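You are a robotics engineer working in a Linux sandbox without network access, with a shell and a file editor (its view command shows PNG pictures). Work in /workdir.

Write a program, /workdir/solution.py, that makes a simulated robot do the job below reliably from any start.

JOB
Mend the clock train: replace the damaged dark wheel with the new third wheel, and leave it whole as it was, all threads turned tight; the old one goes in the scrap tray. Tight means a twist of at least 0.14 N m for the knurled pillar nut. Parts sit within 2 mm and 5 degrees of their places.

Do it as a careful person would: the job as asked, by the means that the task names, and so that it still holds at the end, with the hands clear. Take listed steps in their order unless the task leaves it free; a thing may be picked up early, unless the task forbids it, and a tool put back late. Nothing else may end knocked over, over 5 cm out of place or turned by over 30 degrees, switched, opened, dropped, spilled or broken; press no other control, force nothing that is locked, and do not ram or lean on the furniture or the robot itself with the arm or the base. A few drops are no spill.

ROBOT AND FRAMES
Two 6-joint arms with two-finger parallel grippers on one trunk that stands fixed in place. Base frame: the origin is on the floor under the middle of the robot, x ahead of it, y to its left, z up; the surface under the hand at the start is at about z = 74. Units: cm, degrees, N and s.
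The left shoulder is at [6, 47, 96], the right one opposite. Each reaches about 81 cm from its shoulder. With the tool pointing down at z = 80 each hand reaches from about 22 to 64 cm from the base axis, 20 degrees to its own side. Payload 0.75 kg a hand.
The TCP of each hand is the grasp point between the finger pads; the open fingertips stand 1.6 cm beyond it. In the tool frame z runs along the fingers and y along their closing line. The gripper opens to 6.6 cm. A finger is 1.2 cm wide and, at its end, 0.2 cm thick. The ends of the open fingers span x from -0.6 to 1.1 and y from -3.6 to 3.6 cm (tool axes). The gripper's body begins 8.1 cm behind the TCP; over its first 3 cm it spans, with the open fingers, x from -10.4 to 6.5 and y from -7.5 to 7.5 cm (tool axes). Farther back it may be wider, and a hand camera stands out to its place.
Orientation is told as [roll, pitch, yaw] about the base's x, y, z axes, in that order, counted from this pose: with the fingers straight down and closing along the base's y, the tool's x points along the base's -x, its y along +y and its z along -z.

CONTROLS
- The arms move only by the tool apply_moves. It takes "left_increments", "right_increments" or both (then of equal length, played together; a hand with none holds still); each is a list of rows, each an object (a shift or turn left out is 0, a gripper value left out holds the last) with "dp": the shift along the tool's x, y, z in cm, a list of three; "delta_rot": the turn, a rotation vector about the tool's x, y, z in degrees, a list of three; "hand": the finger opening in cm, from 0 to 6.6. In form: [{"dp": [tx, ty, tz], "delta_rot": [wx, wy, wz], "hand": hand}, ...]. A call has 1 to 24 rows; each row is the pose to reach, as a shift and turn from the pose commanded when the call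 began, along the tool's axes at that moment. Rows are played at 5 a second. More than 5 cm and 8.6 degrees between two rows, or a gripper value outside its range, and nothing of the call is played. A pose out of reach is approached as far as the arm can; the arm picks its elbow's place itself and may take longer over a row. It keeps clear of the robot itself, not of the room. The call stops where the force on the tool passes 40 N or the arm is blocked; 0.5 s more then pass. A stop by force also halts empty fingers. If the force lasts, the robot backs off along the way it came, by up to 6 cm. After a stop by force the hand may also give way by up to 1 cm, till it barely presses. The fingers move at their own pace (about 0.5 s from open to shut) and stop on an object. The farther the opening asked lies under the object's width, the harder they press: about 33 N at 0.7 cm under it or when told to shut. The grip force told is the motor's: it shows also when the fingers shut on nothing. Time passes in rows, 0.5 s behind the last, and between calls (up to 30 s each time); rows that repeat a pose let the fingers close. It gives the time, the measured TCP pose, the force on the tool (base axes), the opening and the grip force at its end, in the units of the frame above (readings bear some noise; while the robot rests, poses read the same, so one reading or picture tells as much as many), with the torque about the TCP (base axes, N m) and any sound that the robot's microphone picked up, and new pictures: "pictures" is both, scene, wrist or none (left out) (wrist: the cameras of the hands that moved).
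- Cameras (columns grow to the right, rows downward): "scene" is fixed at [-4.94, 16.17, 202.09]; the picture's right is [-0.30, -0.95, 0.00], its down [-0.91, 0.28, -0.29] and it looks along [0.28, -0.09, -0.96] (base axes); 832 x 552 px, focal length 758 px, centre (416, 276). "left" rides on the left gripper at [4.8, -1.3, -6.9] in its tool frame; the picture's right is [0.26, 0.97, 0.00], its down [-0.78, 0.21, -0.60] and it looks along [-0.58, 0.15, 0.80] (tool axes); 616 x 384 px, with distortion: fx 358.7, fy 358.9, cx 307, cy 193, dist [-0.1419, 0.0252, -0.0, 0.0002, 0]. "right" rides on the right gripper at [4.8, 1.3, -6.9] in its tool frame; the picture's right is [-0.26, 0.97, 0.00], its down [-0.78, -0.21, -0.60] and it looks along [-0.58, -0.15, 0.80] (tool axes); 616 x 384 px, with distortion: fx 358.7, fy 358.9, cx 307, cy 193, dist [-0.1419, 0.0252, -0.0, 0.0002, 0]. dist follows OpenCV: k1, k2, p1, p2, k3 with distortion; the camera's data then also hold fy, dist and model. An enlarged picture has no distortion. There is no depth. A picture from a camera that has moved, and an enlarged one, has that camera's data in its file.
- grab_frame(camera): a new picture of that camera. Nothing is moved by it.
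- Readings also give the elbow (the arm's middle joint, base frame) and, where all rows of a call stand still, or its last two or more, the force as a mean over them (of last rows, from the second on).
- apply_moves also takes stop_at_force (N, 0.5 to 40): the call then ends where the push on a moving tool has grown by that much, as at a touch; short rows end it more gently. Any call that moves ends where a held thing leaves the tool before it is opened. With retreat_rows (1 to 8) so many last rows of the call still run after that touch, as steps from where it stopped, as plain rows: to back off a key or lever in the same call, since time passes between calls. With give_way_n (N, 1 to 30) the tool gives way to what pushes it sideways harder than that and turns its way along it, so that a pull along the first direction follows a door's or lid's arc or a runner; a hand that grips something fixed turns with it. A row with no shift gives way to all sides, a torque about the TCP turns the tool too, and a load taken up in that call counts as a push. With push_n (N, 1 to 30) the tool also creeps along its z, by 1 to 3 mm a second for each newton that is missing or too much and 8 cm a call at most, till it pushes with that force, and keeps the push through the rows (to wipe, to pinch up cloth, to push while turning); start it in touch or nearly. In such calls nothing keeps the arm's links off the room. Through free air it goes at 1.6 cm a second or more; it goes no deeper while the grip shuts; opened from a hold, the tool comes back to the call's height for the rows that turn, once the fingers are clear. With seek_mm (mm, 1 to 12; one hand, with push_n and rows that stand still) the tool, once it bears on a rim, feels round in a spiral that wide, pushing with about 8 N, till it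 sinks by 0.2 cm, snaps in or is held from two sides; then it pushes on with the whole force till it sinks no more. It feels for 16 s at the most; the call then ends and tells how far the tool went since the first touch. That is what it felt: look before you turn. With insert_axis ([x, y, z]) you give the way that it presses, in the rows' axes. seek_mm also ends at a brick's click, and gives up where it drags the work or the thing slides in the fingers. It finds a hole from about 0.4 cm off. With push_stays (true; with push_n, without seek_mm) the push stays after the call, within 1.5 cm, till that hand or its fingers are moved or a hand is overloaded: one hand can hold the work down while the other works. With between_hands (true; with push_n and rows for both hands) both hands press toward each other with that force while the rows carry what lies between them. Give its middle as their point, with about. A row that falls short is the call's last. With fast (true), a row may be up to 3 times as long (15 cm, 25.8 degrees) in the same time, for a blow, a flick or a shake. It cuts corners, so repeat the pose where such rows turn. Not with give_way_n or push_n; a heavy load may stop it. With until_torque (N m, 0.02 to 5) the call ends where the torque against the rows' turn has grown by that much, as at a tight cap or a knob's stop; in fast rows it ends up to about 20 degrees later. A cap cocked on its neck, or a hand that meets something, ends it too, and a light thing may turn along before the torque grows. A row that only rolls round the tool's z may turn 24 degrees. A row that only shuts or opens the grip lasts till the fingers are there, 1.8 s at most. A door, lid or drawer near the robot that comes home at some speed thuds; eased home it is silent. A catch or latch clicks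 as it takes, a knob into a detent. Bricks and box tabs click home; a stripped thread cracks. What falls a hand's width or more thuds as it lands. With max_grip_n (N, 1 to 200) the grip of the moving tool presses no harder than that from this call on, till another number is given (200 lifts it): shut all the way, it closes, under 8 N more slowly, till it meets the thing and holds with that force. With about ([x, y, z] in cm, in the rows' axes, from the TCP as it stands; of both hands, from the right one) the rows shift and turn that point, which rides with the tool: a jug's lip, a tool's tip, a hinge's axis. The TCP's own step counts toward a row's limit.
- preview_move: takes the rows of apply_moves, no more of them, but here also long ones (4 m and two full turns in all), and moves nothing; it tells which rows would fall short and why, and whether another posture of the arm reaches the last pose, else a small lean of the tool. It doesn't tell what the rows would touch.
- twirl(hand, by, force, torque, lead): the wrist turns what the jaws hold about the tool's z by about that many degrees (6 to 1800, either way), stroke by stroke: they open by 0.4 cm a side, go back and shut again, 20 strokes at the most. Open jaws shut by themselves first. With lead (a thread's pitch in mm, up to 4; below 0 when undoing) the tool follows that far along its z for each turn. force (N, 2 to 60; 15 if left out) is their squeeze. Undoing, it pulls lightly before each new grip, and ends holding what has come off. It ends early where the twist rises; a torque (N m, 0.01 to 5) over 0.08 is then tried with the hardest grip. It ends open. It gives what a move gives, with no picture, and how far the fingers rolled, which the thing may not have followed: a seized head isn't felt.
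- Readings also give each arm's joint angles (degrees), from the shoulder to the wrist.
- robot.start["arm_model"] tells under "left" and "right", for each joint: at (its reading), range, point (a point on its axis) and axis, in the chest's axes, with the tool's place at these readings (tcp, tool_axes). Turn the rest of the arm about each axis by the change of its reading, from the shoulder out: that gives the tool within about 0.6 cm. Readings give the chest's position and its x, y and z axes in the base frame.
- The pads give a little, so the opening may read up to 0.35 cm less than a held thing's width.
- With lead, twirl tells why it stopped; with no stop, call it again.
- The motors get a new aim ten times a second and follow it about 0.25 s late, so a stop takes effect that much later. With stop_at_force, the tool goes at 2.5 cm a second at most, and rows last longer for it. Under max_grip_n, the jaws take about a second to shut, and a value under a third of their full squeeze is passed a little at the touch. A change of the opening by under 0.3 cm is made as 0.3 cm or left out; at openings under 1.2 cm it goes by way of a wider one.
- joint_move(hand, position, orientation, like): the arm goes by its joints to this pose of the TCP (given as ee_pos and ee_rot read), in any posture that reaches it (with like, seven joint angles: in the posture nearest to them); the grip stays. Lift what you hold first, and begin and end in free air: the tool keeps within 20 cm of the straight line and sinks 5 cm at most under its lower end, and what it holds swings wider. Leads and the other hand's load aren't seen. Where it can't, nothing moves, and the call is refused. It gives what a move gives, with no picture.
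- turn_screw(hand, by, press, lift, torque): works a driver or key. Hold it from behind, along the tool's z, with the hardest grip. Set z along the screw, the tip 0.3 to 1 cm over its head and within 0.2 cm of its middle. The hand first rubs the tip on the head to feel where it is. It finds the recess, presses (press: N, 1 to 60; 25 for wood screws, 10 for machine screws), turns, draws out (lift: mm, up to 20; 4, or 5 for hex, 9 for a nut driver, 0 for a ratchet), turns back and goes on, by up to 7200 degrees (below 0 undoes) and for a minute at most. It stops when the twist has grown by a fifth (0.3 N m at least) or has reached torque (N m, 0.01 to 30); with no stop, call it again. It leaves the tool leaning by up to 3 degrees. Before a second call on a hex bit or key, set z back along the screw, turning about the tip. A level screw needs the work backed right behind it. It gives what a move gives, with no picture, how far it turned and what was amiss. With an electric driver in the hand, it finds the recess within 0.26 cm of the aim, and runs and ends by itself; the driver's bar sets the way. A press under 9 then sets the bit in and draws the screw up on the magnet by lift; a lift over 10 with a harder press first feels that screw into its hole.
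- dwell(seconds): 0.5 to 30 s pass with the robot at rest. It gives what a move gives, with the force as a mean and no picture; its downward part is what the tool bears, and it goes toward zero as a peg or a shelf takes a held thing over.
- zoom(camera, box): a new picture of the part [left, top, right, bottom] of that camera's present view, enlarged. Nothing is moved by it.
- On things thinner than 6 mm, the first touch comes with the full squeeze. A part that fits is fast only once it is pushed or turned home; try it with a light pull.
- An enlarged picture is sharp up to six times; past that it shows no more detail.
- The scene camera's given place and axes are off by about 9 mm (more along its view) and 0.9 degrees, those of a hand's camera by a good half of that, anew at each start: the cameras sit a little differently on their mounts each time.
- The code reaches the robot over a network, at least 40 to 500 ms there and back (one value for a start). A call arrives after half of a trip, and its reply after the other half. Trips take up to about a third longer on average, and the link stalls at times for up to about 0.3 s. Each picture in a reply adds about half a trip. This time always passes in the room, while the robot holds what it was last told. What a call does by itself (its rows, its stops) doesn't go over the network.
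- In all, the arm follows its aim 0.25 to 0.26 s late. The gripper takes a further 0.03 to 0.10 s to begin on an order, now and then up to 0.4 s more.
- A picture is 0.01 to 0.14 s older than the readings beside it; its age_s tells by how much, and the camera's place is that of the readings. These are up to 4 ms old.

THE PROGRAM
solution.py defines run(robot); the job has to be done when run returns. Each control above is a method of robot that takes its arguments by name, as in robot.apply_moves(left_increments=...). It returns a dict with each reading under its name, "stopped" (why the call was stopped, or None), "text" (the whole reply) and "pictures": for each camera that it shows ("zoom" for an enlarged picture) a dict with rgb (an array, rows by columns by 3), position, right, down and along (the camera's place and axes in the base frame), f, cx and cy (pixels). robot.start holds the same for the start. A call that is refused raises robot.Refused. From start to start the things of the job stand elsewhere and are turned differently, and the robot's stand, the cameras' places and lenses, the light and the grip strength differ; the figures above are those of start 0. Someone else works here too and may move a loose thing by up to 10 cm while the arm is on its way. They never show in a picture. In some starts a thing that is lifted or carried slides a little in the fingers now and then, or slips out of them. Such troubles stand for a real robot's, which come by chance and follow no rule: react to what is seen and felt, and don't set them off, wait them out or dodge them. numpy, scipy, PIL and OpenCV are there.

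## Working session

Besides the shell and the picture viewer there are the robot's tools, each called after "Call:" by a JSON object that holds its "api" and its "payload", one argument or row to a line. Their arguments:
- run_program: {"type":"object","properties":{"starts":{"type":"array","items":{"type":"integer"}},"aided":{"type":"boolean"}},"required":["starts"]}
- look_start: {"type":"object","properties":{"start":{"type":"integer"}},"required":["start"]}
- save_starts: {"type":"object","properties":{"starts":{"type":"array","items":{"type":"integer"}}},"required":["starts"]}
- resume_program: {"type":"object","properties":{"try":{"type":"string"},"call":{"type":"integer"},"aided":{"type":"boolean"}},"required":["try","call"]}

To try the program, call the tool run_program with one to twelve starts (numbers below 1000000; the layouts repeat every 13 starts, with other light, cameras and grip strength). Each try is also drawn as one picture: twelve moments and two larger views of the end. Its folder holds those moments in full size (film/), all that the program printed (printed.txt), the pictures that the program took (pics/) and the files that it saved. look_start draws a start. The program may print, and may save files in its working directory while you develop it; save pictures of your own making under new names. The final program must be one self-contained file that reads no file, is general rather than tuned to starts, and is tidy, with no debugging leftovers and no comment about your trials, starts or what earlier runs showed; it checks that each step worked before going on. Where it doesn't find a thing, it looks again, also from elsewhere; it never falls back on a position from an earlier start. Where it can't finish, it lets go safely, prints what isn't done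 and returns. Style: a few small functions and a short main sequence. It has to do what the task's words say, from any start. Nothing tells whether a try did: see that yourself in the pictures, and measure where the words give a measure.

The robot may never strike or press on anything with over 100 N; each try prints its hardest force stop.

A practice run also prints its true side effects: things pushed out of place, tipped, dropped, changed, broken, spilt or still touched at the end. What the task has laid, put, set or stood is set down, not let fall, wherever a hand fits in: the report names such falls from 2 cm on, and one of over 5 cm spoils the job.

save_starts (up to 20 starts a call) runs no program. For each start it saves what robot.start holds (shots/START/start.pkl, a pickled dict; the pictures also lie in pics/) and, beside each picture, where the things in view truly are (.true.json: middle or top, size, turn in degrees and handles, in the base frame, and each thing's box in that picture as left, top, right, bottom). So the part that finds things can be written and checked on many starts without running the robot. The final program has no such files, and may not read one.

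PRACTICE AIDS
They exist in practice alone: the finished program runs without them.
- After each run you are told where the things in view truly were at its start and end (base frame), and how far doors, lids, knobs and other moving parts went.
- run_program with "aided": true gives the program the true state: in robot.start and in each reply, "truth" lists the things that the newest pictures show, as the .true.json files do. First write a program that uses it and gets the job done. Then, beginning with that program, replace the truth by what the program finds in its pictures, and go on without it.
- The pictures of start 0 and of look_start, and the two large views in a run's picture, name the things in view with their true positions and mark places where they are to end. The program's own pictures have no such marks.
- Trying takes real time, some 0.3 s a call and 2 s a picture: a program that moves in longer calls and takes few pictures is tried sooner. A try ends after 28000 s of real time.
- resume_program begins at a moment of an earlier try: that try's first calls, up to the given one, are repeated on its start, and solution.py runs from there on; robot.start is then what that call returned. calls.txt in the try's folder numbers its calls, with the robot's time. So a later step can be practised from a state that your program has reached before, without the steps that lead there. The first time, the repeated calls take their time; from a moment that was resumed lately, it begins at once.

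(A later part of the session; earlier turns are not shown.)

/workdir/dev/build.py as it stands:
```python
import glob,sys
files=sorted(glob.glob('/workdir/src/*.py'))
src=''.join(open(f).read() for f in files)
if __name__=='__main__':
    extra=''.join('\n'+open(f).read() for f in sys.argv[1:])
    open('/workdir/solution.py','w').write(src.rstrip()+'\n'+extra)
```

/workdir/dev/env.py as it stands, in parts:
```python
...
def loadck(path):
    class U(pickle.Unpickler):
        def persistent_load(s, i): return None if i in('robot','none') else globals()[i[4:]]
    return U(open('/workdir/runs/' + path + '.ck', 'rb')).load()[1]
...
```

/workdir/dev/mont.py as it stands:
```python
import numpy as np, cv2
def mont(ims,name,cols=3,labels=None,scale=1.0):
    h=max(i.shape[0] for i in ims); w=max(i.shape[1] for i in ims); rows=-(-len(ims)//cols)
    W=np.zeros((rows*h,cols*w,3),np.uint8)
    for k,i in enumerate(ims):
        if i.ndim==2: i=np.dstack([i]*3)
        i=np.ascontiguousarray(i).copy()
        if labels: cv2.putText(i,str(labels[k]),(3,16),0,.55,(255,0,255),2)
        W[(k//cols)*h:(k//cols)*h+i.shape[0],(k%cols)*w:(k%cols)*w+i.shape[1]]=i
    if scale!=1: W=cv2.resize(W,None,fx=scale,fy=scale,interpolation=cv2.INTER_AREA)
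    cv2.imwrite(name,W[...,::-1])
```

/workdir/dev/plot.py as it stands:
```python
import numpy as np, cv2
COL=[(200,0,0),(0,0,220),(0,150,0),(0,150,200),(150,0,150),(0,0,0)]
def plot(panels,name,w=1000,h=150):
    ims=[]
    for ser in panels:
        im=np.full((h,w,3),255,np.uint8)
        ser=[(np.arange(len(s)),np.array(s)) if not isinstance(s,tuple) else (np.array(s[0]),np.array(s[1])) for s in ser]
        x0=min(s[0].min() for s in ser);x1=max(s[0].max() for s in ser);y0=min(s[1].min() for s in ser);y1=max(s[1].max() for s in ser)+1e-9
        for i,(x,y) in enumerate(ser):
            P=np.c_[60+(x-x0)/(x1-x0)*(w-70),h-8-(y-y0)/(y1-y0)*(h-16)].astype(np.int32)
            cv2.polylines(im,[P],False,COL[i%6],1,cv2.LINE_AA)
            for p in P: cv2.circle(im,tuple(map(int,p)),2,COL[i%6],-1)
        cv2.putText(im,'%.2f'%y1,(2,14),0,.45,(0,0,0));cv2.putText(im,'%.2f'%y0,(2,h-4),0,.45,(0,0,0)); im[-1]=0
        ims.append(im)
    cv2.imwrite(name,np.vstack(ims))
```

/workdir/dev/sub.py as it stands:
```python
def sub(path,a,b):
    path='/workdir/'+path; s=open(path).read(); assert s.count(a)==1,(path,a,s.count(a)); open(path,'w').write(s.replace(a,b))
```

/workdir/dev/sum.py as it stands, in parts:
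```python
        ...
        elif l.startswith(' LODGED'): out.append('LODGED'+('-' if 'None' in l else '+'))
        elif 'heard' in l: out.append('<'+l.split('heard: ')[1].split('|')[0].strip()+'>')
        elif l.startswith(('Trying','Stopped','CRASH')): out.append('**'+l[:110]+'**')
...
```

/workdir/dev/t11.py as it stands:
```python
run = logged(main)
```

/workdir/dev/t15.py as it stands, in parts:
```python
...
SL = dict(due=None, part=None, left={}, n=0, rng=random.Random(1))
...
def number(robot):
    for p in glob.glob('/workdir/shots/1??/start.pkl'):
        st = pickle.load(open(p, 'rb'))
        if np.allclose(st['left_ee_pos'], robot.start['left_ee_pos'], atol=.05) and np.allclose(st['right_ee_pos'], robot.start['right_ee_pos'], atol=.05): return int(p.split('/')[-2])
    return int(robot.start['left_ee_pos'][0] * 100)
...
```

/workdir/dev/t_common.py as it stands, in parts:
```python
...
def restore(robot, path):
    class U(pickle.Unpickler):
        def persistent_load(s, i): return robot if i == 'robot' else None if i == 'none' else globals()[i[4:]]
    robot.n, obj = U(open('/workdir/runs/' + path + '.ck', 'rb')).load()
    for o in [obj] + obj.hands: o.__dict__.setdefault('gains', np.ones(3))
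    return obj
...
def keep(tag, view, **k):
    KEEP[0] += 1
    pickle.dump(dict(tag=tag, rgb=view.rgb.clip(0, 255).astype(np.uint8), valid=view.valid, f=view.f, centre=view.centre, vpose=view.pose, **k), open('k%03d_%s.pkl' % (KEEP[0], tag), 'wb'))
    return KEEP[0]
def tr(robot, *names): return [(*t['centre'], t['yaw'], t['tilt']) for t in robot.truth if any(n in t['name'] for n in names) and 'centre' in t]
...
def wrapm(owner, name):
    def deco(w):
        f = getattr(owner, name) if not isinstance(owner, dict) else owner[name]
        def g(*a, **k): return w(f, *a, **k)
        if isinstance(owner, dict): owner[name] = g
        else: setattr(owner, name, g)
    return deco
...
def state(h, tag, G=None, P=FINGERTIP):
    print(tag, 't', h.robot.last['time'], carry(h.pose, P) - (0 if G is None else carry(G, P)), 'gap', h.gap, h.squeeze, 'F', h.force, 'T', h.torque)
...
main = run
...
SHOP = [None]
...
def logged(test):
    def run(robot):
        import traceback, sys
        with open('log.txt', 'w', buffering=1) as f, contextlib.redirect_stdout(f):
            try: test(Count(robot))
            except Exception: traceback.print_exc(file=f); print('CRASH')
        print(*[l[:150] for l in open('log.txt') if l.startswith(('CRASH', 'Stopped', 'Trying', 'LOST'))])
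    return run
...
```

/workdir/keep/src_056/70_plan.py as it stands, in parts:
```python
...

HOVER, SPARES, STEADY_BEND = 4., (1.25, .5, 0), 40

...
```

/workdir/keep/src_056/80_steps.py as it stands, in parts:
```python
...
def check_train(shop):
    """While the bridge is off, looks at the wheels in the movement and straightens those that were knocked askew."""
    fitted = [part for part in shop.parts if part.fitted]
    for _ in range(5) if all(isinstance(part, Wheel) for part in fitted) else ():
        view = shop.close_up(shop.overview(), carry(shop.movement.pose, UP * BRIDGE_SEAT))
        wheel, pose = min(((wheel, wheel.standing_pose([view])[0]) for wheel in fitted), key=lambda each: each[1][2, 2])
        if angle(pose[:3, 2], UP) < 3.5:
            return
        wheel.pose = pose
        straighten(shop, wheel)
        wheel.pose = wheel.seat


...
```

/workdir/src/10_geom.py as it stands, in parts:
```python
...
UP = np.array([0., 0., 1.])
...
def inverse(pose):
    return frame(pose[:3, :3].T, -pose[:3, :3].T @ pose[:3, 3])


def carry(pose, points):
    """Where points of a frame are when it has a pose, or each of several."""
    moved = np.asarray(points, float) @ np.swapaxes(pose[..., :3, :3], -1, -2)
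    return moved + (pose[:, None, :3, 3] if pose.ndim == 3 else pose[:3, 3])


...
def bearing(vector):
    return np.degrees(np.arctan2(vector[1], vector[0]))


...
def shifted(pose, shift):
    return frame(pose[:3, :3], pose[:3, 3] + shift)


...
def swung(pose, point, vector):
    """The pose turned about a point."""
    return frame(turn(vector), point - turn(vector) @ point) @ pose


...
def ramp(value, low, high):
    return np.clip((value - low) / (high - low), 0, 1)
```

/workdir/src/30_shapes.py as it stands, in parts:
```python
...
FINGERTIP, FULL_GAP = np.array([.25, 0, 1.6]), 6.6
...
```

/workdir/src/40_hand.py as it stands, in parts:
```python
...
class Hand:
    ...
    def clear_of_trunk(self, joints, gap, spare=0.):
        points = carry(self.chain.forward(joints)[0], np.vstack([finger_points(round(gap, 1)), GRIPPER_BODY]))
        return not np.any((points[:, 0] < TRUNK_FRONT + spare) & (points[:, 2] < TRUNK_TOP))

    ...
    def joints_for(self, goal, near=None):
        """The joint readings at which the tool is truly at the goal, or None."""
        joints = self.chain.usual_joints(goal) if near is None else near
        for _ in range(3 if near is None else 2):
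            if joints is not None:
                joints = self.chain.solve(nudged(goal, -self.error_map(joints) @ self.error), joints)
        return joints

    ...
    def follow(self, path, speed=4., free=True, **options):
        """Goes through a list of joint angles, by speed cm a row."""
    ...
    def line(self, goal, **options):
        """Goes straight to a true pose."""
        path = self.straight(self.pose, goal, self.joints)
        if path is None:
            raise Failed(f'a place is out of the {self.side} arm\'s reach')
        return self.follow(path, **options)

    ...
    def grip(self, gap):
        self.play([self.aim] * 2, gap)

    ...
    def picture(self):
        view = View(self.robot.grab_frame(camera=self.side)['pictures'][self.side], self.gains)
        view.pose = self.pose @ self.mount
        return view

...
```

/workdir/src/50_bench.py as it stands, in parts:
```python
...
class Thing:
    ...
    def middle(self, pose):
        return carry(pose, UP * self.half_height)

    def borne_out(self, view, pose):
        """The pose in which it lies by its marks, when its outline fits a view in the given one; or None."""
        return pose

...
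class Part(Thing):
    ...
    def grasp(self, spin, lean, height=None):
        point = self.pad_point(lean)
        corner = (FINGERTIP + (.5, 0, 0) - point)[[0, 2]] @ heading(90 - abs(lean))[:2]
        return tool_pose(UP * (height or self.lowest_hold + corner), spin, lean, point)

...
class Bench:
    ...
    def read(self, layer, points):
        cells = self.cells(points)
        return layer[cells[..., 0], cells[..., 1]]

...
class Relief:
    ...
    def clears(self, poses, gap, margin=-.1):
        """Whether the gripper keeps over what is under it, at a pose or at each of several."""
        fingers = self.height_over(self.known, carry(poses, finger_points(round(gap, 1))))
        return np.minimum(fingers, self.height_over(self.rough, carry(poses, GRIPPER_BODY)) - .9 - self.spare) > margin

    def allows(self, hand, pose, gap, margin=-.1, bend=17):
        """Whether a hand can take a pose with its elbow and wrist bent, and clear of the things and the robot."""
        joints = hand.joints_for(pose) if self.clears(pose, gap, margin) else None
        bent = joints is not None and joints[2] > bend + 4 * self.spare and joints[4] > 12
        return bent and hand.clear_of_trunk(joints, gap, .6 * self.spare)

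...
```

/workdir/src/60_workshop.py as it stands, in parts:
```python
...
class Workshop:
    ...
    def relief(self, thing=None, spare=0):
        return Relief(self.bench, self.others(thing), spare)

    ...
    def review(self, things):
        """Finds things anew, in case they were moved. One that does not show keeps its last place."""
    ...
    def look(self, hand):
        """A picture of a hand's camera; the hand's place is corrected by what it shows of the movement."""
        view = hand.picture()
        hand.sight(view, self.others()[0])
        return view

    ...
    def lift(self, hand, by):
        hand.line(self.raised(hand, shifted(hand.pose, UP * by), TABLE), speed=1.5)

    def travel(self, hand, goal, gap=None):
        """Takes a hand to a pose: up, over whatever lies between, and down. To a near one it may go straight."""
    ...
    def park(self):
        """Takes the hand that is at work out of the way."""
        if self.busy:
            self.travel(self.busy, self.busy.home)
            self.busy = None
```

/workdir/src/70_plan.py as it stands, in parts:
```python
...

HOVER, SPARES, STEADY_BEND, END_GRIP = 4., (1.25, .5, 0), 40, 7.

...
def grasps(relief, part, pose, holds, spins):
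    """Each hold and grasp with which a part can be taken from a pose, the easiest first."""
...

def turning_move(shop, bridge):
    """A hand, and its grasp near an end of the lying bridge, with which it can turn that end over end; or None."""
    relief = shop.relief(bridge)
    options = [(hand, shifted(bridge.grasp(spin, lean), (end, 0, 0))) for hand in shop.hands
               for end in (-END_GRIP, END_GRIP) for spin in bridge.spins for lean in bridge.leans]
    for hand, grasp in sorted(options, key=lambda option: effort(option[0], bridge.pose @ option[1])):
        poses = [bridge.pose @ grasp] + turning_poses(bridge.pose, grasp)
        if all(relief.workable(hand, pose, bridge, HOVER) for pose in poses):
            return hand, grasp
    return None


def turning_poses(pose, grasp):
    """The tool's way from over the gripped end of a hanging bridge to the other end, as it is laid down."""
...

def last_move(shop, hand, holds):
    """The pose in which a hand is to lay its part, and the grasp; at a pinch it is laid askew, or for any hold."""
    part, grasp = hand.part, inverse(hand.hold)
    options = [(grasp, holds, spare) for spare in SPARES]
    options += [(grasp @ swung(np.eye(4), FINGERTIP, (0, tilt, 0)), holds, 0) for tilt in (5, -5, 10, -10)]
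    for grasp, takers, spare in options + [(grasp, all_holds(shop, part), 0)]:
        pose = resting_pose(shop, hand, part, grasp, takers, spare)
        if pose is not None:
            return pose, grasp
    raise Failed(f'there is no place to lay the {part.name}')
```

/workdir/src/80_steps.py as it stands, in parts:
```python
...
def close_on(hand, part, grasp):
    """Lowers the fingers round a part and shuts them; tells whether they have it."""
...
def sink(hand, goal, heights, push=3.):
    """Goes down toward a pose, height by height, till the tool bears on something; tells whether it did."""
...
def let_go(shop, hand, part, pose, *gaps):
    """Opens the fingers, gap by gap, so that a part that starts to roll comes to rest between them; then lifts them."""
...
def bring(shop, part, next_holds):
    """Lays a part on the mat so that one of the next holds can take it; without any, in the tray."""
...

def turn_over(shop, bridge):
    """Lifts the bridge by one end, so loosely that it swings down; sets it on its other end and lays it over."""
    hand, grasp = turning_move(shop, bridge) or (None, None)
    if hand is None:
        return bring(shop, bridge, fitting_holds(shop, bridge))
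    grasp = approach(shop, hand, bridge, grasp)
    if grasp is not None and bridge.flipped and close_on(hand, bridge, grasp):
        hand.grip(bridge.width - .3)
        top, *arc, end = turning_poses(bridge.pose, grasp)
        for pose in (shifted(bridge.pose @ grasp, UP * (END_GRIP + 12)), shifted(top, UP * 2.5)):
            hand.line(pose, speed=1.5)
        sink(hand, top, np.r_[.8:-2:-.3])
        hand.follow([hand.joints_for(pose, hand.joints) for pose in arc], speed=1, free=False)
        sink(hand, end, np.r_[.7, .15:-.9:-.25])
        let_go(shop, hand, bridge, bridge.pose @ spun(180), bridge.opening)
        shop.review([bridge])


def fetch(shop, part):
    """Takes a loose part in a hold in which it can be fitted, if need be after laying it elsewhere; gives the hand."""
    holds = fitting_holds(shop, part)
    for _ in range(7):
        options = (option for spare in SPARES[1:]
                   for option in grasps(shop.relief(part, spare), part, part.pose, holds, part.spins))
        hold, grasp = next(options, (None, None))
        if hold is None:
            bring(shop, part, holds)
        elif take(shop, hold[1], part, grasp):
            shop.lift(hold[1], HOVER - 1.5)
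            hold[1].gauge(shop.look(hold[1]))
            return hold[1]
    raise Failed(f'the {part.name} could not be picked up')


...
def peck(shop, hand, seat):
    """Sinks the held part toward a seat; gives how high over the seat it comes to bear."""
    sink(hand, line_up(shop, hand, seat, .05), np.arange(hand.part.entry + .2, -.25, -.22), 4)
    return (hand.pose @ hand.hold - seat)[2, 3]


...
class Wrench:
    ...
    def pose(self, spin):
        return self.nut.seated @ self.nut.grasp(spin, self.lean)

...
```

```bash
cd /workdir; cat > /tmp/p2.py <<'EOF'
exec(open('/workdir/dev/env.py').read())
def why(relief,hand,pose,gap):
    if not relief.clears(pose,gap): return 'c'
    j=hand.joints_for(pose)
    if j is None: return 'r'
    if j[2]<=17: return 'e'
    if j[4]<=12: return 'w'
    return '.' if hand.clear_of_trunk(j,gap) else 't'
for d in ('171/take_out2','173/take_out2','174/fit3','208/take_out2'):
    w=loadck('056_start'+d); b=w.parts[2]; relief=w.relief(b); print(d,b.middle(b.pose),bearing(b.pose[:3,0]))
    for hand in w.hands:
        for end in (-7,7):
            print('  ',hand.side[0],end,*[''.join(why(relief,hand,p,3.4) for p in [b.pose@g]+turning_poses(b.pose,g)) for spin in b.spins for lean in b.leans for g in [shifted(b.grasp(spin,lean),(end,0,0))]])
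EOF
python3 /tmp/p2.py
```

```text
171/take_out2 [42.  -5.5 74.2] -150.30373122549923
   l -7 rrrrrrrrrrr rrrrrrrrrrr crrrrrrrrrr rrrrrrrrrrr crrrrrrrrrr crrrrrrrrrr
   l 7 rrrrrrrrrrr rrrrrrrrrrr rrrrrrrrrrc rrrrrrrrrrr rrrrrrrrrrc rrrrrrrrrrc
   r -7 r.......... r.......... cr......... r.......... c.......... c..........
   r 7 ..rrrrrrrrr .rrrrrrrrrr .rrrrrrrrrc ..rrrrrrrrr ....rrrr..c ..........c
173/take_out2 [26.91 -5.47 74.2 ] -105.4479497482769
   l -7 ..rrrrrrrcc ...rrrrr..c c.........t ..rrrrrrrcc .rrrrrrrrcc .rrrrrrrccc
   l 7 c.......... c.......... t.........c c.......... c.......... crr........
   r -7 .........cc ..........c c.........t .........cc .........cc .ww...wwccc
   r 7 c.......... c..rrrrrr.. trrrrrrrrrc c.......... c.......... c..........
174/fit3 [26.93 -1.02 74.2 ] -89.11809573681718
   l -7 t..rrrrrr.r t.........t t.........t t..rrrrrr.t trrrrrrrrrr trrrrrrrrrr
   l 7 r.........t t.........t t........tt t.........t r........tt rr.......tt
   r -7 t.........t r.........t r.........t t.........t t.........t t.........t
   r 7 t...rrrr..t t.rrrrrrrrr trrrrrrrrrr t...rrrr..t t.........t t.........t
208/take_out2 [27.13  6.28 74.2 ] -76.47838820708225
   l -7 t.......... c.......... c.......... c.......... ...rrrrrr.c .rrrrrrrrrc
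   l 7 ..........t .........cc .........cc ..........c c.......... c..........
   r -7 r.......... c.......... crr........ c.......... r.........c ..........c
   r 7 ..rrrrrrrrr .rrrrrrrrcc .rrrrrrrrcc ..rrrrrrrrc c..rrrrrr.r c..........
```

```bash
cd /workdir; cat > /tmp/ed4.py <<'EOF'
exec(open('/workdir/dev/sub.py').read())
H,B,W,P,S,M=['src/'+n+'.py' for n in ('40_hand','50_bench','60_workshop','70_plan','80_steps','90_main')]
def between(path,a,b,new):
    s=open(path).read(); i=s.index(a); j=s.index(b,i); open(path,'w').write(s[:i]+new+s[j:])
sub(B,'''    def borne_out(self, view, pose):
        """Its long edges''','''    def grasp(self, spin, lean, off_middle=None):
        return shifted(super().grasp(spin, lean), (off_middle or 0, 0, 0))

    def borne_out(self, view, pose):
        """Its long edges''')
between(P,'def turning_move(','def last_move(','''def tipping_arc(bridge, grasp):
    """The tool poses that set the hanging bridge on its far end and lay it over, till it lies in a grasp."""
    tip, tilts = carry(grasp, FINGERTIP), np.arange(0, 91, 10)
    sense, length = np.sign(tip[0]), abs(tip[0]) + 9.4
    return [bridge.pose @ shifted(swung(grasp, tip, (0, sense * 35 * ramp(tilt, 80, 20), 0)),
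                                  length * np.array([sense * min(out - .75, 0), 0, up]))
            for tilt, (up, out, _) in zip(tilts, map(heading, tilts))]


def turning_move(shop, bridge, holds):
    """A hand, and grasps of the holds to take the bridge and to leave it, from opposite sides of the tool; or None."""
    relief = shop.relief(bridge, -.25)
    options = [(hold[1], grasp) for hold, grasp in grasps(relief, bridge, bridge.pose, holds, bridge.spins)]
    for hand, last in options:
        firsts = [grasp for other, grasp in options if other is hand and inverse(grasp)[0, 3] * inverse(last)[0, 3] < 0]
        if firsts and all(relief.allows(hand, pose, bridge.opening) for pose in tipping_arc(bridge, last)):
            return hand, firsts[0], last
    return None


''')
sub(P,"""HOVER, SPARES, STEADY_BEND, END_GRIP = 4., (1.25, .5, 0), 40, 7.""","""HOVER, SPARES, STEADY_BEND = 4., (1.25, .5, 0), 40""")
between(S,'def turn_over(','def fetch(','''def turn_over(shop, bridge):
    """Lifts the bridge by one end, so loosely that it swings down; sets it on its other end and lays it over."""
    holds = [(0, hand, 0, end) for hand in shop.hands for end in (-7, 7)]
    hand, first, last = turning_move(shop, bridge, holds) or (None,) * 3
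    if hand is None:
        return bring(shop, bridge, holds)
    shop.travel(hand, shifted(bridge.pose @ first, UP * HOVER), bridge.opening)
    shop.look(hand)
    if close_on(hand, bridge, first):
        top, *arc, end = tipping_arc(bridge, last)
        hand.grip(hand.gap - .1)
        hand.line(shifted(hand.pose, UP * 18), speed=1.5)
        hand.hold = swung(hand.hold, FINGERTIP, (0, -90 * np.sign(hand.hold[0, 3]), 0))
        shop.travel(hand, shifted(top, UP * 2))
        hand.hold = inverse(last)
        hand.follow([hand.joints_for(pose, hand.joints) for pose in (top, *arc)], speed=1, free=False)
        sink(hand, end, np.r_[.7, .15:-.9:-.25])
        let_go(shop, hand, bridge, bridge.pose, bridge.opening)
    return shop.review([bridge])


''')
EOF
python3 /tmp/ed4.py; cat > dev/t19.py <<'EOF'
def T(robot): return [(np.round(t[:3], 1), t[3], t[4]) for t in tr(robot, 'bridge')]
SPY = [False]
@wrapm(Hand, 'follow')
def _(f, h, path, *a, **k):
    if not SPY[0] or not h.part: return f(h, path, *a, **k)
    if len(path) == 9 and k.get('speed') == 1:
        for part in (path[:1], path[1:3], path[3:5], path[5:7], path[7:]): r = f(h, part, *a, **k); keep('turn', h.picture()); state(h, ' arc'); print('     ', T(h.robot))
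        return r
    r = f(h, path, *a, **k)
    if k.get('speed', 1.5) == 1.5: keep('turn', h.picture()); state(h, ' mv'); print('     ', T(h.robot))
    return r
def test(robot):
    w = SHOP[0] = restore(robot, CK); w.parts[4].worn = True; b = w.parts[2]; b.astray = True
    for k in range(4):
        m = turning_move(w, b, [(0, hand, 0, end) for hand in w.hands for end in (-7, 7)]); print('MOVE', m and (m[0].side, carry(m[1], FINGERTIP), carry(m[2], FINGERTIP)), b.middle(b.pose))
        SPY[0] = True
        try: turn_over(w, b)
        finally: SPY[0] = False
        print('AFTER', b.flipped, b.middle(b.pose), bearing(b.pose[:3, 0]), T(robot), 't', robot.last['time'])
    w.park()
CK = '056_start169/take_out2'
run = logged(test)
EOF
cat > /tmp/p1.py <<'EOF'
exec(open('/workdir/dev/env.py').read())
for d in sorted(glob.glob('/workdir/runs/056*')):
    out=[]
    for ck in ('take_out2','fit3'):
        try: w=loadck(d[14:]+'/'+ck)
        except Exception: continue
        b=w.parts[2]; t=time.time(); m=turning_move(w,b,[(0, hand, 0, end) for hand in w.hands for end in (-7, 7)]); out.append((b.middle(b.pose)[:2].round(), m and (m[0].side,int(carry(m[1],FINGERTIP)[0]),int(carry(m[2],FINGERTIP)[0])), round(time.time()-t,1)))
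    print(d[-3:],*out)
h,f,l=m; print([ (carry(inverse(b.pose)@p,FINGERTIP)[[0,2]].round(1).tolist(), round((inverse(b.pose)@p)[0,2],2)) for p in tipping_arc(b,l)])
hold=inverse(f); print(hold[:3,3], swung(hold, FINGERTIP, (0, -90 * np.sign(hold[0, 3]), 0))[:3,3])
EOF
python3 /tmp/p1.py; python3 dev/build.py dev/t_common.py dev/t11.py dev/t19.py
```

```text
167 (array([28.,  4.]), ('right', 7, 7), 0.1) (array([28.,  4.]), ('right', 7, 7), 0.1)
168 (array([27.,  3.]), ('right', 7, 7), 0.1) (array([27.,  3.]), ('right', 7, 7), 0.1)
169 (array([27.,  2.]), ('right', -7, 7), 0.1) (array([27.,  2.]), ('right', -7, 7), 0.1)
170 (array([28.,  3.]), ('right', 7, 7), 0.1) (array([28.,  3.]), ('right', 7, 7), 0.1)
171 (array([42., -6.]), ('right', 7, 7), 0.0) (array([42., -6.]), ('right', 7, 7), 0.0)
172 (array([33., -8.]), ('right', -7, 7), 0.1) (array([33., -8.]), ('right', -7, 7), 0.1)
173 (array([27., -5.]), ('left', -7, -7), 0.1) (array([27., -5.]), ('left', -7, -7), 0.1)
174 (array([27., -1.]), ('right', -7, 7), 0.1) (array([27., -1.]), ('right', -7, 7), 0.1)
175 (array([28.,  2.]), ('right', 7, 7), 0.1) (array([28.,  2.]), ('right', 7, 7), 0.1)
205 (array([37., -9.]), ('right', -7, 7), 0.1) (array([37., -9.]), ('right', -7, 7), 0.1)
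208 (array([27.,  6.]), ('left', 7, -7), 0.1) (array([27.,  6.]), ('right', 7, 7), 0.1)
211 (array([33., -8.]), ('right', -7, 7), 0.1) (array([33., -8.]), ('right', -7, 7), 0.1)
[([-5.3, 16.4], np.float64(-0.57)), ([-2.5, 16.2], np.float64(-0.57)), ([0.3, 15.5], np.float64(-0.57)), ([2.9, 14.3], np.float64(-0.49)), ([5.2, 12.6], np.float64(-0.4)), ([7.0, 10.6], np.float64(-0.3)), ([7.0, 8.3], np.float64(-0.2)), ([7.0, 5.7], np.float64(-0.1)), ([7.0, 2.9], np.float64(0.0)), ([7.0, 0.1], np.float64(0.0))]
[ 7.25 -0.    1.65] [ 0.2 -0.   8.6]
```

Call:
{"api": "resume_program", "payload": {
  "try": "056_start169",
  "call": 126,
  "aided": true
}}

```text
start 169: the program ran to its end; ended at 269 s after 5 calls; force stops 0; side effects: none; picture: runs/058_start169/film.png
truly, at the start (base frame, cm): spring barrel middle [38.5, 8.2, 78.9], turned -90.0 degrees; centre wheel middle [38.5, 4.5, 78.9], turned -90.0 degrees; third wheel middle [30.8, 16.9, 75.7], turned 88.0 degrees; escape wheel middle [38.5, -1.6, 78.9], turned -90.0 degrees; train bridge middle [38.5, 4.0, 81.8], turned -90.0 degrees; knurled pillar nut middle [38.5, 12.7, 82.7], turned -90.0 degrees; knurled pillar nut middle [38.5, -4.7, 82.7], turned -90.0 degrees; damaged dark wheel middle [38.5, 1.2, 78.9], turned -90.0 degrees; scrap top [35.5, -16.5, 74.4], turned -90.0 degrees; wheel block middle [36.0, 23.0, 75.0], turned -90.0 degrees; scrap tray middle [35.5, -16.5, 75.2], turned -90.0 degrees; leaflet middle [60.8, 6.8, 87.3], turned -101.0 degrees; sweep hand middle [25.5, 43.5, 76.1], turned -90.0 degrees
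truly, at the end (base frame, cm): spring barrel middle [38.5, 8.2, 78.9], turned -90.0 degrees; centre wheel middle [38.5, 4.5, 78.9], turned -90.0 degrees; third wheel middle [30.8, 16.9, 75.7], turned 88.0 degrees; escape wheel middle [38.5, -1.6, 78.9], turned -90.0 degrees; train bridge middle [27.5, 1.6, 74.2], turned -90.0 degrees; knurled pillar nut middle [25.6, 27.4, 74.7], turned 29.0 degrees; knurled pillar nut middle [25.7, -13.0, 74.7], turned -75.0 degrees; damaged dark wheel middle [38.5, 1.2, 78.9], turned -90.0 degrees; scrap top [35.5, -16.5, 74.4], turned -90.0 degrees; wheel block middle [36.0, 23.0, 75.0], turned -90.0 degrees; scrap tray middle [35.5, -16.5, 75.2], turned -90.0 degrees; leaflet middle [60.8, 6.8, 87.3], turned -101.0 degrees; glazed clock bezel middle [42.0, 54.5, 74.7], turned -90.0 degrees; sweep hand middle [25.5, 43.5, 76.1], turned -90.0 degrees; long clock hand middle [25.9, 49.0, 76.0], turned -90.0 degrees; hour stud middle [27.9, 59.8, 76.1], turned -90.0 degrees
CRASH
```

```bash
cd /workdir; cut -c1-150 runs/058_start169/log.txt | grep -v "settle\|sight" | sed -e ':a;N;$!ba;s/\n      / /g' | sed 's/array//g; s/ T \[[^]]*\]//' | head -60
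```

```text
MOVE ('right', ([-7.  ,  0.  ,  0.05]), ([7.  , 0.  , 0.05])) [27.13  1.65 74.2 ]
Traceback (most recent call last):
  File "solution.py", line 2380, in run
    try: test(Count(robot))    ~~~~^^^^^^^^^^^^^^
  File "solution.py", line 2426, in test
    try: turn_over(w, b)    ~~~~~~~~~^^^^^^
  File "solution.py", line 1867, in turn_over
    if close_on(hand, bridge, first):  ~~~~~~~~^^^^^^^^^^^^^^^^^^^^^
  File "solution.py", line 1707, in close_on
    hand.line(goal, speed=1, free=False)
    ~~~~~~~~~^^^^^^^^^^^^^^^^^^^^^^^^^^^
  File "solution.py", line 793, in line
    raise Failed(f'a place is out of the {self.side} arm\'s reach')
<run_path>.Failed: a place is out of the right arm's reach
CRASH
```

```bash
cd /workdir; cat > /tmp/ed5.py <<'EOF'
exec(open('/workdir/dev/sub.py').read())
P='src/70_plan.py'
def between(path,a,b,new):
    s=open(path).read(); i=s.index(a); j=s.index(b,i); open(path,'w').write(s[:i]+new+s[j:])
between(P,"    relief = shop.relief(bridge, -.25)\n    options","def last_move(","""    relief, earlier = shop.relief(bridge), []
    for (_, hand, *_), grasp in grasps(relief, bridge, bridge.pose, holds, bridge.spins):
        for other in [each for taker, each in earlier if taker is hand and inverse(each)[0, 3] * inverse(grasp)[0, 3] < 0]:
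            for first, last in ((grasp, other), (other, grasp)):
                if all(relief.allows(hand, pose, bridge.opening) for pose in tipping_arc(bridge, last)):
                    return hand, first, last
        earlier.append((hand, grasp))
    return None


""")
EOF
python3 /tmp/ed5.py; python3 /tmp/p1.py | head -12; python3 dev/build.py dev/t_common.py dev/t11.py dev/t19.py
```

```text
167 (array([28.,  4.]), ('left', 7, -7), 0.1) (array([28.,  4.]), ('left', 7, -7), 0.1)
168 (array([27.,  3.]), ('left', 7, -7), 0.1) (array([27.,  3.]), ('right', 7, 7), 0.1)
169 (array([27.,  2.]), ('left', 7, -7), 0.0) (array([27.,  2.]), ('left', 7, -7), 0.0)
170 (array([28.,  3.]), ('left', 7, -7), 0.1) (array([28.,  3.]), ('left', 7, -7), 0.1)
171 (array([42., -6.]), ('right', 7, 7), 0.0) (array([42., -6.]), ('right', 7, 7), 0.0)
172 (array([33., -8.]), ('right', -7, 7), 0.0) (array([33., -8.]), ('right', -7, 7), 0.0)
173 (array([27., -5.]), ('left', -7, -7), 0.0) (array([27., -5.]), ('left', -7, -7), 0.0)
174 (array([27., -1.]), ('right', -7, 7), 0.1) (array([27., -1.]), None, 0.0)
175 (array([28.,  2.]), ('left', 7, -7), 0.0) (array([28.,  2.]), ('left', 7, -7), 0.0)
205 (array([37., -9.]), ('right', -7, 7), 0.0) (array([37., -9.]), ('right', -7, 7), 0.0)
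208 (array([27.,  6.]), ('right', 7, 7), 0.1) (array([27.,  6.]), ('right', 7, 7), 0.1)
211 (array([33., -8.]), ('right', -7, 7), 0.0) (array([33., -8.]), ('right', -7, 7), 0.1)
```

Call:
{"api": "resume_program", "payload": {
  "try": "056_start169",
  "call": 126,
  "aided": true
}}

```text
start 169: the program ran to its end; ended at 314 s after 44 calls; force stops 0; side effects: ct bridge is still touched; picture: runs/059_start169/film.png
truly, at the start (base frame, cm): spring barrel middle [38.5, 8.2, 78.9], turned -90.0 degrees; centre wheel middle [38.5, 4.5, 78.9], turned -90.0 degrees; third wheel middle [30.8, 16.9, 75.7], turned 88.0 degrees; escape wheel middle [38.5, -1.6, 78.9], turned -90.0 degrees; train bridge middle [38.5, 4.0, 81.8], turned -90.0 degrees; knurled pillar nut middle [38.5, 12.7, 82.7], turned -90.0 degrees; knurled pillar nut middle [38.5, -4.7, 82.7], turned -90.0 degrees; damaged dark wheel middle [38.5, 1.2, 78.9], turned -90.0 degrees; scrap top [35.5, -16.5, 74.4], turned -90.0 degrees; wheel block middle [36.0, 23.0, 75.0], turned -90.0 degrees; scrap tray middle [35.5, -16.5, 75.2], turned -90.0 degrees; leaflet middle [60.8, 6.8, 87.3], turned -101.0 degrees; sweep hand middle [25.5, 43.5, 76.1], turned -90.0 degrees
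truly, at the end (base frame, cm): spring barrel middle [38.5, 8.2, 78.9], turned -90.0 degrees; centre wheel middle [38.5, 4.5, 78.9], turned -90.0 degrees; third wheel middle [30.8, 16.9, 75.7], turned 88.0 degrees; escape wheel middle [38.5, -1.6, 78.9], turned -90.0 degrees; train bridge middle [27.8, -0.2, 74.2], turned 89.0 degrees; knurled pillar nut middle [25.6, 27.4, 74.7], turned 29.0 degrees; knurled pillar nut middle [25.7, -13.0, 74.7], turned -75.0 degrees; damaged dark wheel middle [38.5, 1.2, 78.9], turned -90.0 degrees; scrap top [35.5, -16.5, 74.4], turned -90.0 degrees; wheel block middle [36.0, 23.0, 75.0], turned -90.0 degrees; scrap tray middle [35.5, -16.5, 75.2], turned -90.0 degrees; leaflet middle [60.8, 6.8, 87.3], turned -101.0 degrees; glazed clock bezel middle [42.0, 54.5, 74.7], turned -90.0 degrees; sweep hand middle [25.5, 43.5, 76.1], turned -90.0 degrees; long clock hand middle [25.9, 49.0, 76.0], turned -90.0 degrees; hour stud middle [27.9, 59.8, 76.1], turned -90.0 degrees
CRASH
```

```bash
cd /workdir; cut -c1-150 runs/059_start169/log.txt | grep -v "settle\|sight" | sed -e ':a;N;$!ba;s/\n      / /g' | sed 's/array//g; s/ T \[[^]]*\]//' | head -60
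```

```text
MOVE ('left', ([7.  , 0.  , 0.05]), ([-7.  ,  0.  ,  0.05])) [27.13  1.65 74.2 ]
 mv t 271.5 [27.7  -5.45 91.74] gap 1.99 6.5 F [-3.5  6.8 -2.4] [(([28. , -3.4, 84.8]), -90.0, 70)]
 mv t 275.1 [27.09 -3.9  92.29] gap 1.99 6.5 F [-0.2 -0.6  0.4] [(([27.4, -6.3, 85.3]), 90.0, 105)]
 arc t 276.7 [27.18 -3.94 90.37] gap 1.99 6.7 F [-1.3 -0.1  3. ] [(([27.5, -6.3, 83.4]), 90.0, 105)]
 arc t 279.2 [27.23  1.65 89.76] gap 1.99 6.4 F [ 3.4 -3.8 -1.3] [(([27.5, -1.6, 83.1]), 90.0, 111)]
 arc t 281.4 [27.23  6.68 86.79] gap 1.99 6.9 F [ 0.3 -0.1  1. ] [(([27.5,  1.1, 81.5]), 90.0, 131)]
 arc t 283.5 [27.34  8.41 82.38] gap 1.99 6.7 F [-0.6  3.5  1. ] [(([27.6,  1. , 79.1]), 90.0, 149)]
 arc t 285.6 [27.28  8.42 77.06] gap 1.99 6.7 F [-1.9  3.5 -0.3] [(([27.5, -0.1, 76.2]), 90.0, 168)]
  spot k9 train bridge True [27.38 -0.05 73.93] az 90 tilt 0 sup 0.80 n 265 cpu 0.6
AFTER True [27.32 -0.07 74.2 ] 90.0438854029195 [] t 297.9
MOVE ('right', ([7.  , 0.  , 0.05]), ([-7.  ,  0.  ,  0.05])) [27.32 -0.07 74.2 ]
Traceback (most recent call last):
  File "solution.py", line 2381, in run
    try: test(Count(robot))    ~~~~^^^^^^^^^^^^^^
  File "solution.py", line 2427, in test
    try: turn_over(w, b)    ~~~~~~~~~^^^^^^
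  File "solution.py", line 1871, in turn_over
    hand.line(shifted(hand.pose, UP * 18), speed=1.5)
    ~~~~~~~~~^^^^^^^^^^^^^^^^^^^^^^^^^^^^^^^^^^^^^^^^
  File "solution.py", line 793, in line
    raise Failed(f'a place is out of the {self.side} arm\'s reach')
<run_path>.Failed: a place is out of the right arm's reach
CRASH
```

```bash
cd /workdir; python3 - <<'EOF'
exec(open('/workdir/dev/sub.py').read())
sub('src/80_steps.py',"hand.line(shifted(hand.pose, UP * 18), speed=1.5)","shop.lift(hand, 17)")
sub('src/80_steps.py',"for end in (-7, 7)]","for end in (-6.5, 6.5)]")
sub('src/70_plan.py',"""        for other in [each for taker, each in earlier if taker is hand and inverse(each)[0, 3] * inverse(grasp)[0, 3] < 0]:
            for first, last in ((grasp, other), (other, grasp)):
                if all(relief.allows(hand, pose, bridge.opening) for pose in tipping_arc(bridge, last)):
                    return hand, first, last
""","""        others = [each for taker, each in earlier if taker is hand and inverse(each)[0, 3] * inverse(grasp)[0, 3] < 0]
        for first, last in [(grasp, other) for other in others] + [(other, grasp) for other in others]:
            if all(relief.allows(hand, pose, bridge.opening) for pose in tipping_arc(bridge, last)):
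                return hand, first, last
""")
s=open('dev/t19.py').read().replace("(-7, 7)","(-6.5, 6.5)").replace("range(4)","range(5)")
s=s.replace("        m = turning_move","        if k == 3: w.hands = w.hands[1:] if w.park() is None else 0\n        m = turning_move")
open('dev/t19.py','w').write(s)
EOF
python3 dev/build.py dev/t_common.py dev/t11.py dev/t19.py
```

```text
(no output)
```

Call:
{"api": "resume_program", "payload": {
  "try": "056_start169",
  "call": 126,
  "aided": true
}}

```text
start 169: the program ran to its end; ended at 478 s after 157 calls; force stops 0; side effects: none; picture: runs/060_start169/film.png
truly, at the start (base frame, cm): spring barrel middle [38.5, 8.2, 78.9], turned -90.0 degrees; centre wheel middle [38.5, 4.5, 78.9], turned -90.0 degrees; third wheel middle [30.8, 16.9, 75.7], turned 88.0 degrees; escape wheel middle [38.5, -1.6, 78.9], turned -90.0 degrees; train bridge middle [38.5, 4.0, 81.8], turned -90.0 degrees; knurled pillar nut middle [38.5, 12.7, 82.7], turned -90.0 degrees; knurled pillar nut middle [38.5, -4.7, 82.7], turned -90.0 degrees; damaged dark wheel middle [38.5, 1.2, 78.9], turned -90.0 degrees; scrap top [35.5, -16.5, 74.4], turned -90.0 degrees; wheel block middle [36.0, 23.0, 75.0], turned -90.0 degrees; scrap tray middle [35.5, -16.5, 75.2], turned -90.0 degrees; leaflet middle [60.8, 6.8, 87.3], turned -101.0 degrees; sweep hand middle [25.5, 43.5, 76.1], turned -90.0 degrees
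truly, at the end (base frame, cm):
```

```bash
cd /workdir; cut -c1-150 runs/060_start169/log.txt | grep -v "settle\|sight" | sed -e ':a;N;$!ba;s/\n      / /g' | sed 's/array//g; s/ T \[[^]]*\]//; s/ F \[[^]]*\]//' | head -60
```

```text
MOVE ('left', ([6.5 , 0.  , 0.05]), ([-6.5 ,  0.  ,  0.05])) [27.13  1.65 74.2 ]
 mv t 272.2 [27.24 -4.72 90.05] gap 1.99 6.9 [(([27.4, -2.9, 83.3]), -88.0, 71)]
 mv t 276.0 [27.   -3.9  91.65] gap 1.99 6.5 [(([27.3, -6.5, 85. ]), 90.0, 107)]
 arc t 277.2 [27.12 -3.97 89.99] gap 1.99 6.9 [(([27.4, -6.6, 83.4]), 89.0, 106)]
 arc t 279.3 [27.2   1.44 89.13] gap 1.99 6.7 [(([27.5, -2.2, 82.9]), 90.0, 115)]
 arc t 281.3 [27.18  6.41 86.25] gap 1.99 7.3 [(([27.4,  0.7, 81.3]), 90.0, 133)]
 arc t 283.4 [27.29  8.05 82.13] gap 1.99 6.8 [(([27.5,  0.8, 79. ]), 90.0, 150)]
 arc t 285.4 [27.23  8.1  76.92] gap 1.99 7.1 [(([27.5, -0.2, 76.1]), 90.0, 168)]
  spot k9 train bridge True [27.38 -0.25 73.9 ] az 90 tilt 0 sup 0.80 n 267 cpu 0.7
AFTER True [27.31 -0.27 74.2 ] 89.76165555743117 [(([27.5, -0.4, 74.2]), 90.0, 180)] t 297.3
MOVE ('right', ([6.5 , 0.  , 0.05]), ([-6.5 ,  0.  ,  0.05])) [27.31 -0.27 74.2 ]
 mv t 316.4 [27.49  6.28 90.72] gap 1.99 6.9 [(([27.7,  6.9, 84.1]), 139.0, 90)]
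 mv t 320.1 [27.11  5.16 91.72] gap 1.99 6.6 [(([27.5,  6.6, 85.4]), -90.0, 80)]
 arc t 321.4 [27.3   5.19 89.91] gap 1.99 7.2 [(([27.7,  6.6, 83.6]), -91.0, 80)]
 arc t 323.4 [27.34 -0.28 89.12] gap 1.99 7.3 [(([27.8,  2.3, 83.2]), -91.0, 70)]
 arc t 325.5 [27.37 -5.05 86.29] gap 1.99 7.7 [(([27.8, -0.2, 81.6]), -91.0, 50)]
 arc t 327.5 [27.41 -6.82 82.04] gap 1.99 6.9 [(([27.8, -0.3, 79.1]), -91.0, 31)]
 arc t 329.6 [27.39 -6.76 76.82] gap 1.99 6.4 [(([27.7,  0.8, 76.2]), -91.0, 12)]
  spot k18 train bridge True [27.54  1.01 73.92] az -91 tilt 0 sup 0.97 n 320 cpu 0.6
AFTER False [27.47  1.   74.2 ] -90.73107999759952 [(([27.7,  0.9, 74.2]), -91.0, 0)] t 341.8
MOVE ('left', ([6.5 , 0.  , 0.05]), ([-6.5 ,  0.  ,  0.05])) [27.47  1.   74.2 ]
 mv t 361.0 [27.13 -5.76 90.8 ] gap 1.99 6.4 [(([27.4, -5.3, 83.8]), -91.0, 81)]
 mv t 364.7 [27.2  -4.23 91.62] gap 1.99 7.1 [(([27.5, -5.1, 84.7]), 100.0, 92)]
 arc t 365.9 [27.39 -4.65 90.55] gap 1.99 6.8 [(([27.6, -5.3, 83.7]), 66.0, 91)]
 arc t 368.2 [27.42  0.94 89.25] gap 1.99 6.7 [(([27.6, -2.1, 83.2]), 89.0, 110)]
 arc t 370.3 [27.63  5.78 86.33] gap 1.99 6.7 [(([27.8,  0.4, 81.5]), 89.0, 130)]
   >> stopped in row 6 (left hand): the held thing left the tool
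   stay [0. 0. 0.] dt 0.7
 arc t 373.2 [27.63  7.26 82.75] gap 1.76 0.0 [(([27.8,  3.2, 74.2]), 90.0, 180)]
 arc t 375.5 [27.61  7.36 76.92] gap 1.76 0.1 [(([27.8,  3.2, 74.2]), 90.0, 180)]
  spot k27 train bridge True [27.7   3.26 73.93] az 90 tilt 0 sup 0.80 n 264 cpu 0.6
AFTER True [27.64  3.24 74.2 ] 89.52147407632744 [] t 386.7
MOVE ('right', ([-6.5 ,  0.  ,  0.05]), ([-6.5 ,  0.  ,  0.05])) [27.64  3.24 74.2 ]
  spot k29 train bridge False [24.57  6.36 74.01] az -91 tilt 0 sup 0.59 n 196 cpu 0.6
  spot k30 train bridge True [24.61  7.83 73.88] az 89 tilt 0 sup 0.80 n 263 cpu 0.6
AFTER True [24.55  7.79 74.2 ] 89.42800951543157 [] t 407.5
MOVE None [24.55  7.79 74.2 ]
 DRAG train bridge right [24.55  7.79 74.2 ] [ 2.5  -4.33  0.  ]
  spot k32 train bridge True [24.41  7.86 74.24] az 90 tilt 0 sup 0.69 n 161 cpu 0.5
  spot k33 train bridge True [26.22  4.68 73.88] az 89 tilt 0 sup 0.80 n 265 cpu 0.6
   dragged [ 1.61 -3.14  0.  ]
  rest r spare 0 [27.   2.  74.2] tool tilt 0 slack 7.1 cpu 0.1
  spot k35 train bridge True [26.07  4.55 74.44] az 89 tilt 1 sup 0.77 n 191 cpu 0.5
 mv t 462.3 [26.82  1.71 77.65] gap 1.96 30.1 [(([27.1,  1.7, 77.7]), 90.0, 180)]
  gauge False [0. 0. 0. 0. 0. 0.] at [0.43 0.   1.72] sup 0.00 n 0 tilt 0.9 
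  rest r spare 1.25 [27.   2.  74.2] tool tilt 1 slack 7.1 cpu 0.0
 mv t 464.3 [26.86  1.94 77.88] gap 1.96 30.1 [(([27.1,  1.9, 77.9]), 90.0, 180)]
  spot k41 train bridge True [26.93  2.04 74.58] az 90 tilt 1 sup 0.76 n 184 cpu 0.5
AFTER True [26.98  2.17 74.2 ] 89.63346041842513 [] t 472.4
```

```bash
cd /workdir; python3 - <<'EOF'
exec(open('/workdir/dev/sub.py').read())
sub('src/80_steps.py',"""        hand.follow([hand.joints_for(pose, hand.joints) for pose in (top, *arc)], speed=1, free=False)
""","""        path = [hand.joints_for(pose, hand.joints) for pose in (top, *arc)]
        hand.follow(path, speed=1, free=False, gap=bridge.width - .3)
""")
EOF
cat dev/t15.py; sed -n '/^def turn_over/,/^def fetch/p' src/80_steps.py
```

```text
# forced slips
import glob, random
SL = dict(due=None, part=None, left={}, n=0, rng=random.Random(1))
apply0 = Count.__getattr__
def getattr2(s, k):
    g = apply0(s, k)
    if k != 'apply_moves': return g
    def moves(**kw):
        side = 'left' if 'left_increments' in kw else 'right'; rows = kw[side + '_increments']; w = SL.get('w')
        h = w and [h for h in w.hands if h.side == side][0]
        if not h or h.part is None: SL['part'] = None; return g(**kw)
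        if SL['part'] is not h.part:
            SL['part'] = h.part; SL['due'] = None
            if SL['left'].get(h.part.name, 0) > 0: SL['due'] = s.last['time'] + min(.4 + SL['rng'].expovariate(1 / 3), 9)
        if SL['due'] is None or 'push_n' in kw or 'hand' in rows[0]: return g(**kw)
        i = max(0, int((SL['due'] - s.last['time']) / .2))
        if i >= len(rows): return g(**kw)
        SL['due'] = None; SL['left'][h.part.name] -= 1; SL['n'] += 1
        rows = [dict(r, **({'hand': h.part.width + 1.} if j >= i else {})) for j, r in enumerate((rows + rows[-1:])[:min(24, i + 2)])]
        g(**{**kw, side + '_increments': rows}); r = dict(g(**{side + '_increments': [{'hand': 0.}] * 2})); r['stopped'] = 'forced slip'
        h.take(r); SL['at'] = carry(inverse(w.movement.pose), h.part.middle(h.pose @ h.hold)); SL['fresh'] = True
        return r
    return moves
Count.__getattr__ = getattr2
@wrapm(globals(), 'find_again')
def _(f, w, part):
    w.overview(); T = tr(w.robot, *short(part)); Mi = inverse(w.movement.pose) @ w.robot.W
    print('DROP', part.name, 'from', SL.get('at') if SL.pop('fresh', 0) else 'natural', 'truth', [(np.round(carry(Mi, t[:3]), 1).tolist(), t[4]) for t in T], 'base', [np.round(t[:2]).tolist() for t in T])
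    print('   wheels', [(t['name'][:3], t['tilt']) for t in w.robot.truth if ('wheel' in t['name'] or 'barrel' in t['name']) and t.get('tilt')])
    checkpoint(w.robot, 'drop%d' % SL['n'], w); f(w, part); print('   found', part.fitted, carry(inverse(w.movement.pose), part.middle(part.pose)), 'tilt %.0f' % angle(part.pose[:3, 2], UP))
def number(robot):
    for p in glob.glob('/workdir/shots/1??/start.pkl'):
        st = pickle.load(open(p, 'rb'))
        if np.allclose(st['left_ee_pos'], robot.start['left_ee_pos'], atol=.05) and np.allclose(st['right_ee_pos'], robot.start['right_ee_pos'], atol=.05): return int(p.split('/')[-2])
    return int(robot.start['left_ee_pos'][0] * 100)
def test(robot):
    n = number(robot); SL['rng'].seed(n + SEED); focus = FOCUS(n); print('FOCUS', n, focus)
    w = Workshop(robot); w.survey(); P = list_parts(w); SL['w'] = w
    def do(step, i, slips=0):
        SL['left'] = {P[i].name: slips}; persist(w, step, P[i])
    try:
        if focus == 'nut':
            do(take_out, 0, 2); do(take_out, 1, 2)
            for i in (0, 1, 0, 1): do(take_out, i, 2)
        else:
            do(take_out, 0); do(take_out, 1)
            if focus == 'wheel': do(take_out, 2)
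            i = 2 if focus == 'bridge' else 3
            for _ in range(3): do(fit if not P[i].fitted else take_out, i, 1); do(fit, i, 1)
    except Failed as e: print('Stopped', e)
    free_hand(w); w.park(); w.overview()
SEED = 0; FOCUS = lambda n: ['nut', 'bridge', 'wheel'][n % 3]
run = logged(test)
def turn_over(shop, bridge):
    """Lifts the bridge by one end, so loosely that it swings down; sets it on its other end and lays it over."""
    holds = [(0, hand, 0, end) for hand in shop.hands for end in (-6.5, 6.5)]
    hand, first, last = turning_move(shop, bridge, holds) or (None,) * 3
    if hand is None:
        return bring(shop, bridge, holds)
    shop.travel(hand, shifted(bridge.pose @ first, UP * HOVER), bridge.opening)
    shop.look(hand)
    if close_on(hand, bridge, first):
        top, *arc, end = tipping_arc(bridge, last)
        hand.grip(hand.gap - .1)
        shop.lift(hand, 17)
        hand.hold = swung(hand.hold, FINGERTIP, (0, -90 * np.sign(hand.hold[0, 3]), 0))
        shop.travel(hand, shifted(top, UP * 2))
        hand.hold = inverse(last)
        path = [hand.joints_for(pose, hand.joints) for pose in (top, *arc)]
        hand.follow(path, speed=1, free=False, gap=bridge.width - .3)
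        sink(hand, end, np.r_[.7, .15:-.9:-.25])
        let_go(shop, hand, bridge, bridge.pose, bridge.opening)
    return shop.review([bridge])


def fetch(shop, part):
```

```bash
cd /workdir; python3 - <<'EOF'
s=open('dev/t15.py').read(); s=s[:s.index('def test(robot)')]
s+='''
EV = dict(kind=None, done=False)
@wrapm(globals(), 'find_holes')
def _(f, w, h, seat):
    if EV['done'] or h.part.name != EV['kind']: return f(w, h, seat)
    EV['done'] = True; print('FORCED miss', h.part.name)
    peck(w, h, shifted(seat, w.movement.pose[:3, 1] * EV['side'] * .5 + w.movement.pose[:3, 0] * .15)); return True
@wrapm(globals(), 'attempt')
def _(f, w, step, part):
    SL['w'] = w; f(w, step, part)
    if EV['done']: return
    if EV['kind'] == 'centre' and step is fit: EV['done'] = w.parts[6].doubtful = True; print('FORCED centre')
    if EV['kind'] == 'flip' and step is take_out and part is w.parts[2]:
        EV['done'] = part.astray = True; print('FORCED flip'); f(w, turn_over, part)
def test(robot):
    n = number(robot); SL['rng'].seed(n); EV['side'] = 1 if n % 12 < 6 else -1
    EV['kind'] = KINDS[n % 6]; print('FOCUS', n, EV['kind'])
    if EV['kind'] == 'wheel slips': SL['left'] = {'damaged wheel': 1, 'new wheel': 1}
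    if EV['kind'] == 'other slips': SL['left'] = {'train bridge': 1, 'second pillar nut': 1}
    main(robot)
KINDS = ['new wheel', 'escape wheel', 'centre', 'flip', 'wheel slips', 'other slips']
run = logged(test)
'''
open('dev/t20.py','w').write(s)
EOF
sed -i "s/elif 'heard' in l/elif l.startswith(('FORCED','FOCUS')): out.append('#'+l+'#')\n        elif 'heard' in l/" dev/sum.py
python3 dev/build.py dev/t_common.py dev/t11.py dev/t20.py; python3 dev/fake.py t11 5 2>&1 | tail -5 | cut -c1-200; awk 'length>120{print FILENAME": "FNR}' src/*.py; ls shots | tr '\n' ' ' | cut -c1-600
```

```text
5 sim 605 calls 259 cpu 14 l86(-18,10,-150) r90(10,-11,-174) l29(-4,-11,-0) <esc 0.50 24,-25 az-1> r30(17,-14,-5) -37 l31 r31 r33 r103 l108
0 1 10 100 101 102 103 104 105 106 107 108 109 11 110 111 112 113 114 115 116 117 118 119 12 120 121 122 123 124 125 126 127 128 129 13 130 131 132 133 134 135 136 137 138 139 14 140 141 142 143 144 145 146 15 16 17 18 19 2 20 21 22 23 24 25 3 4 5 500 501 502 503 504 505 506 507 508 509 510 511 512 513 514 515 516 517 518 519 6 7 8 9 
```

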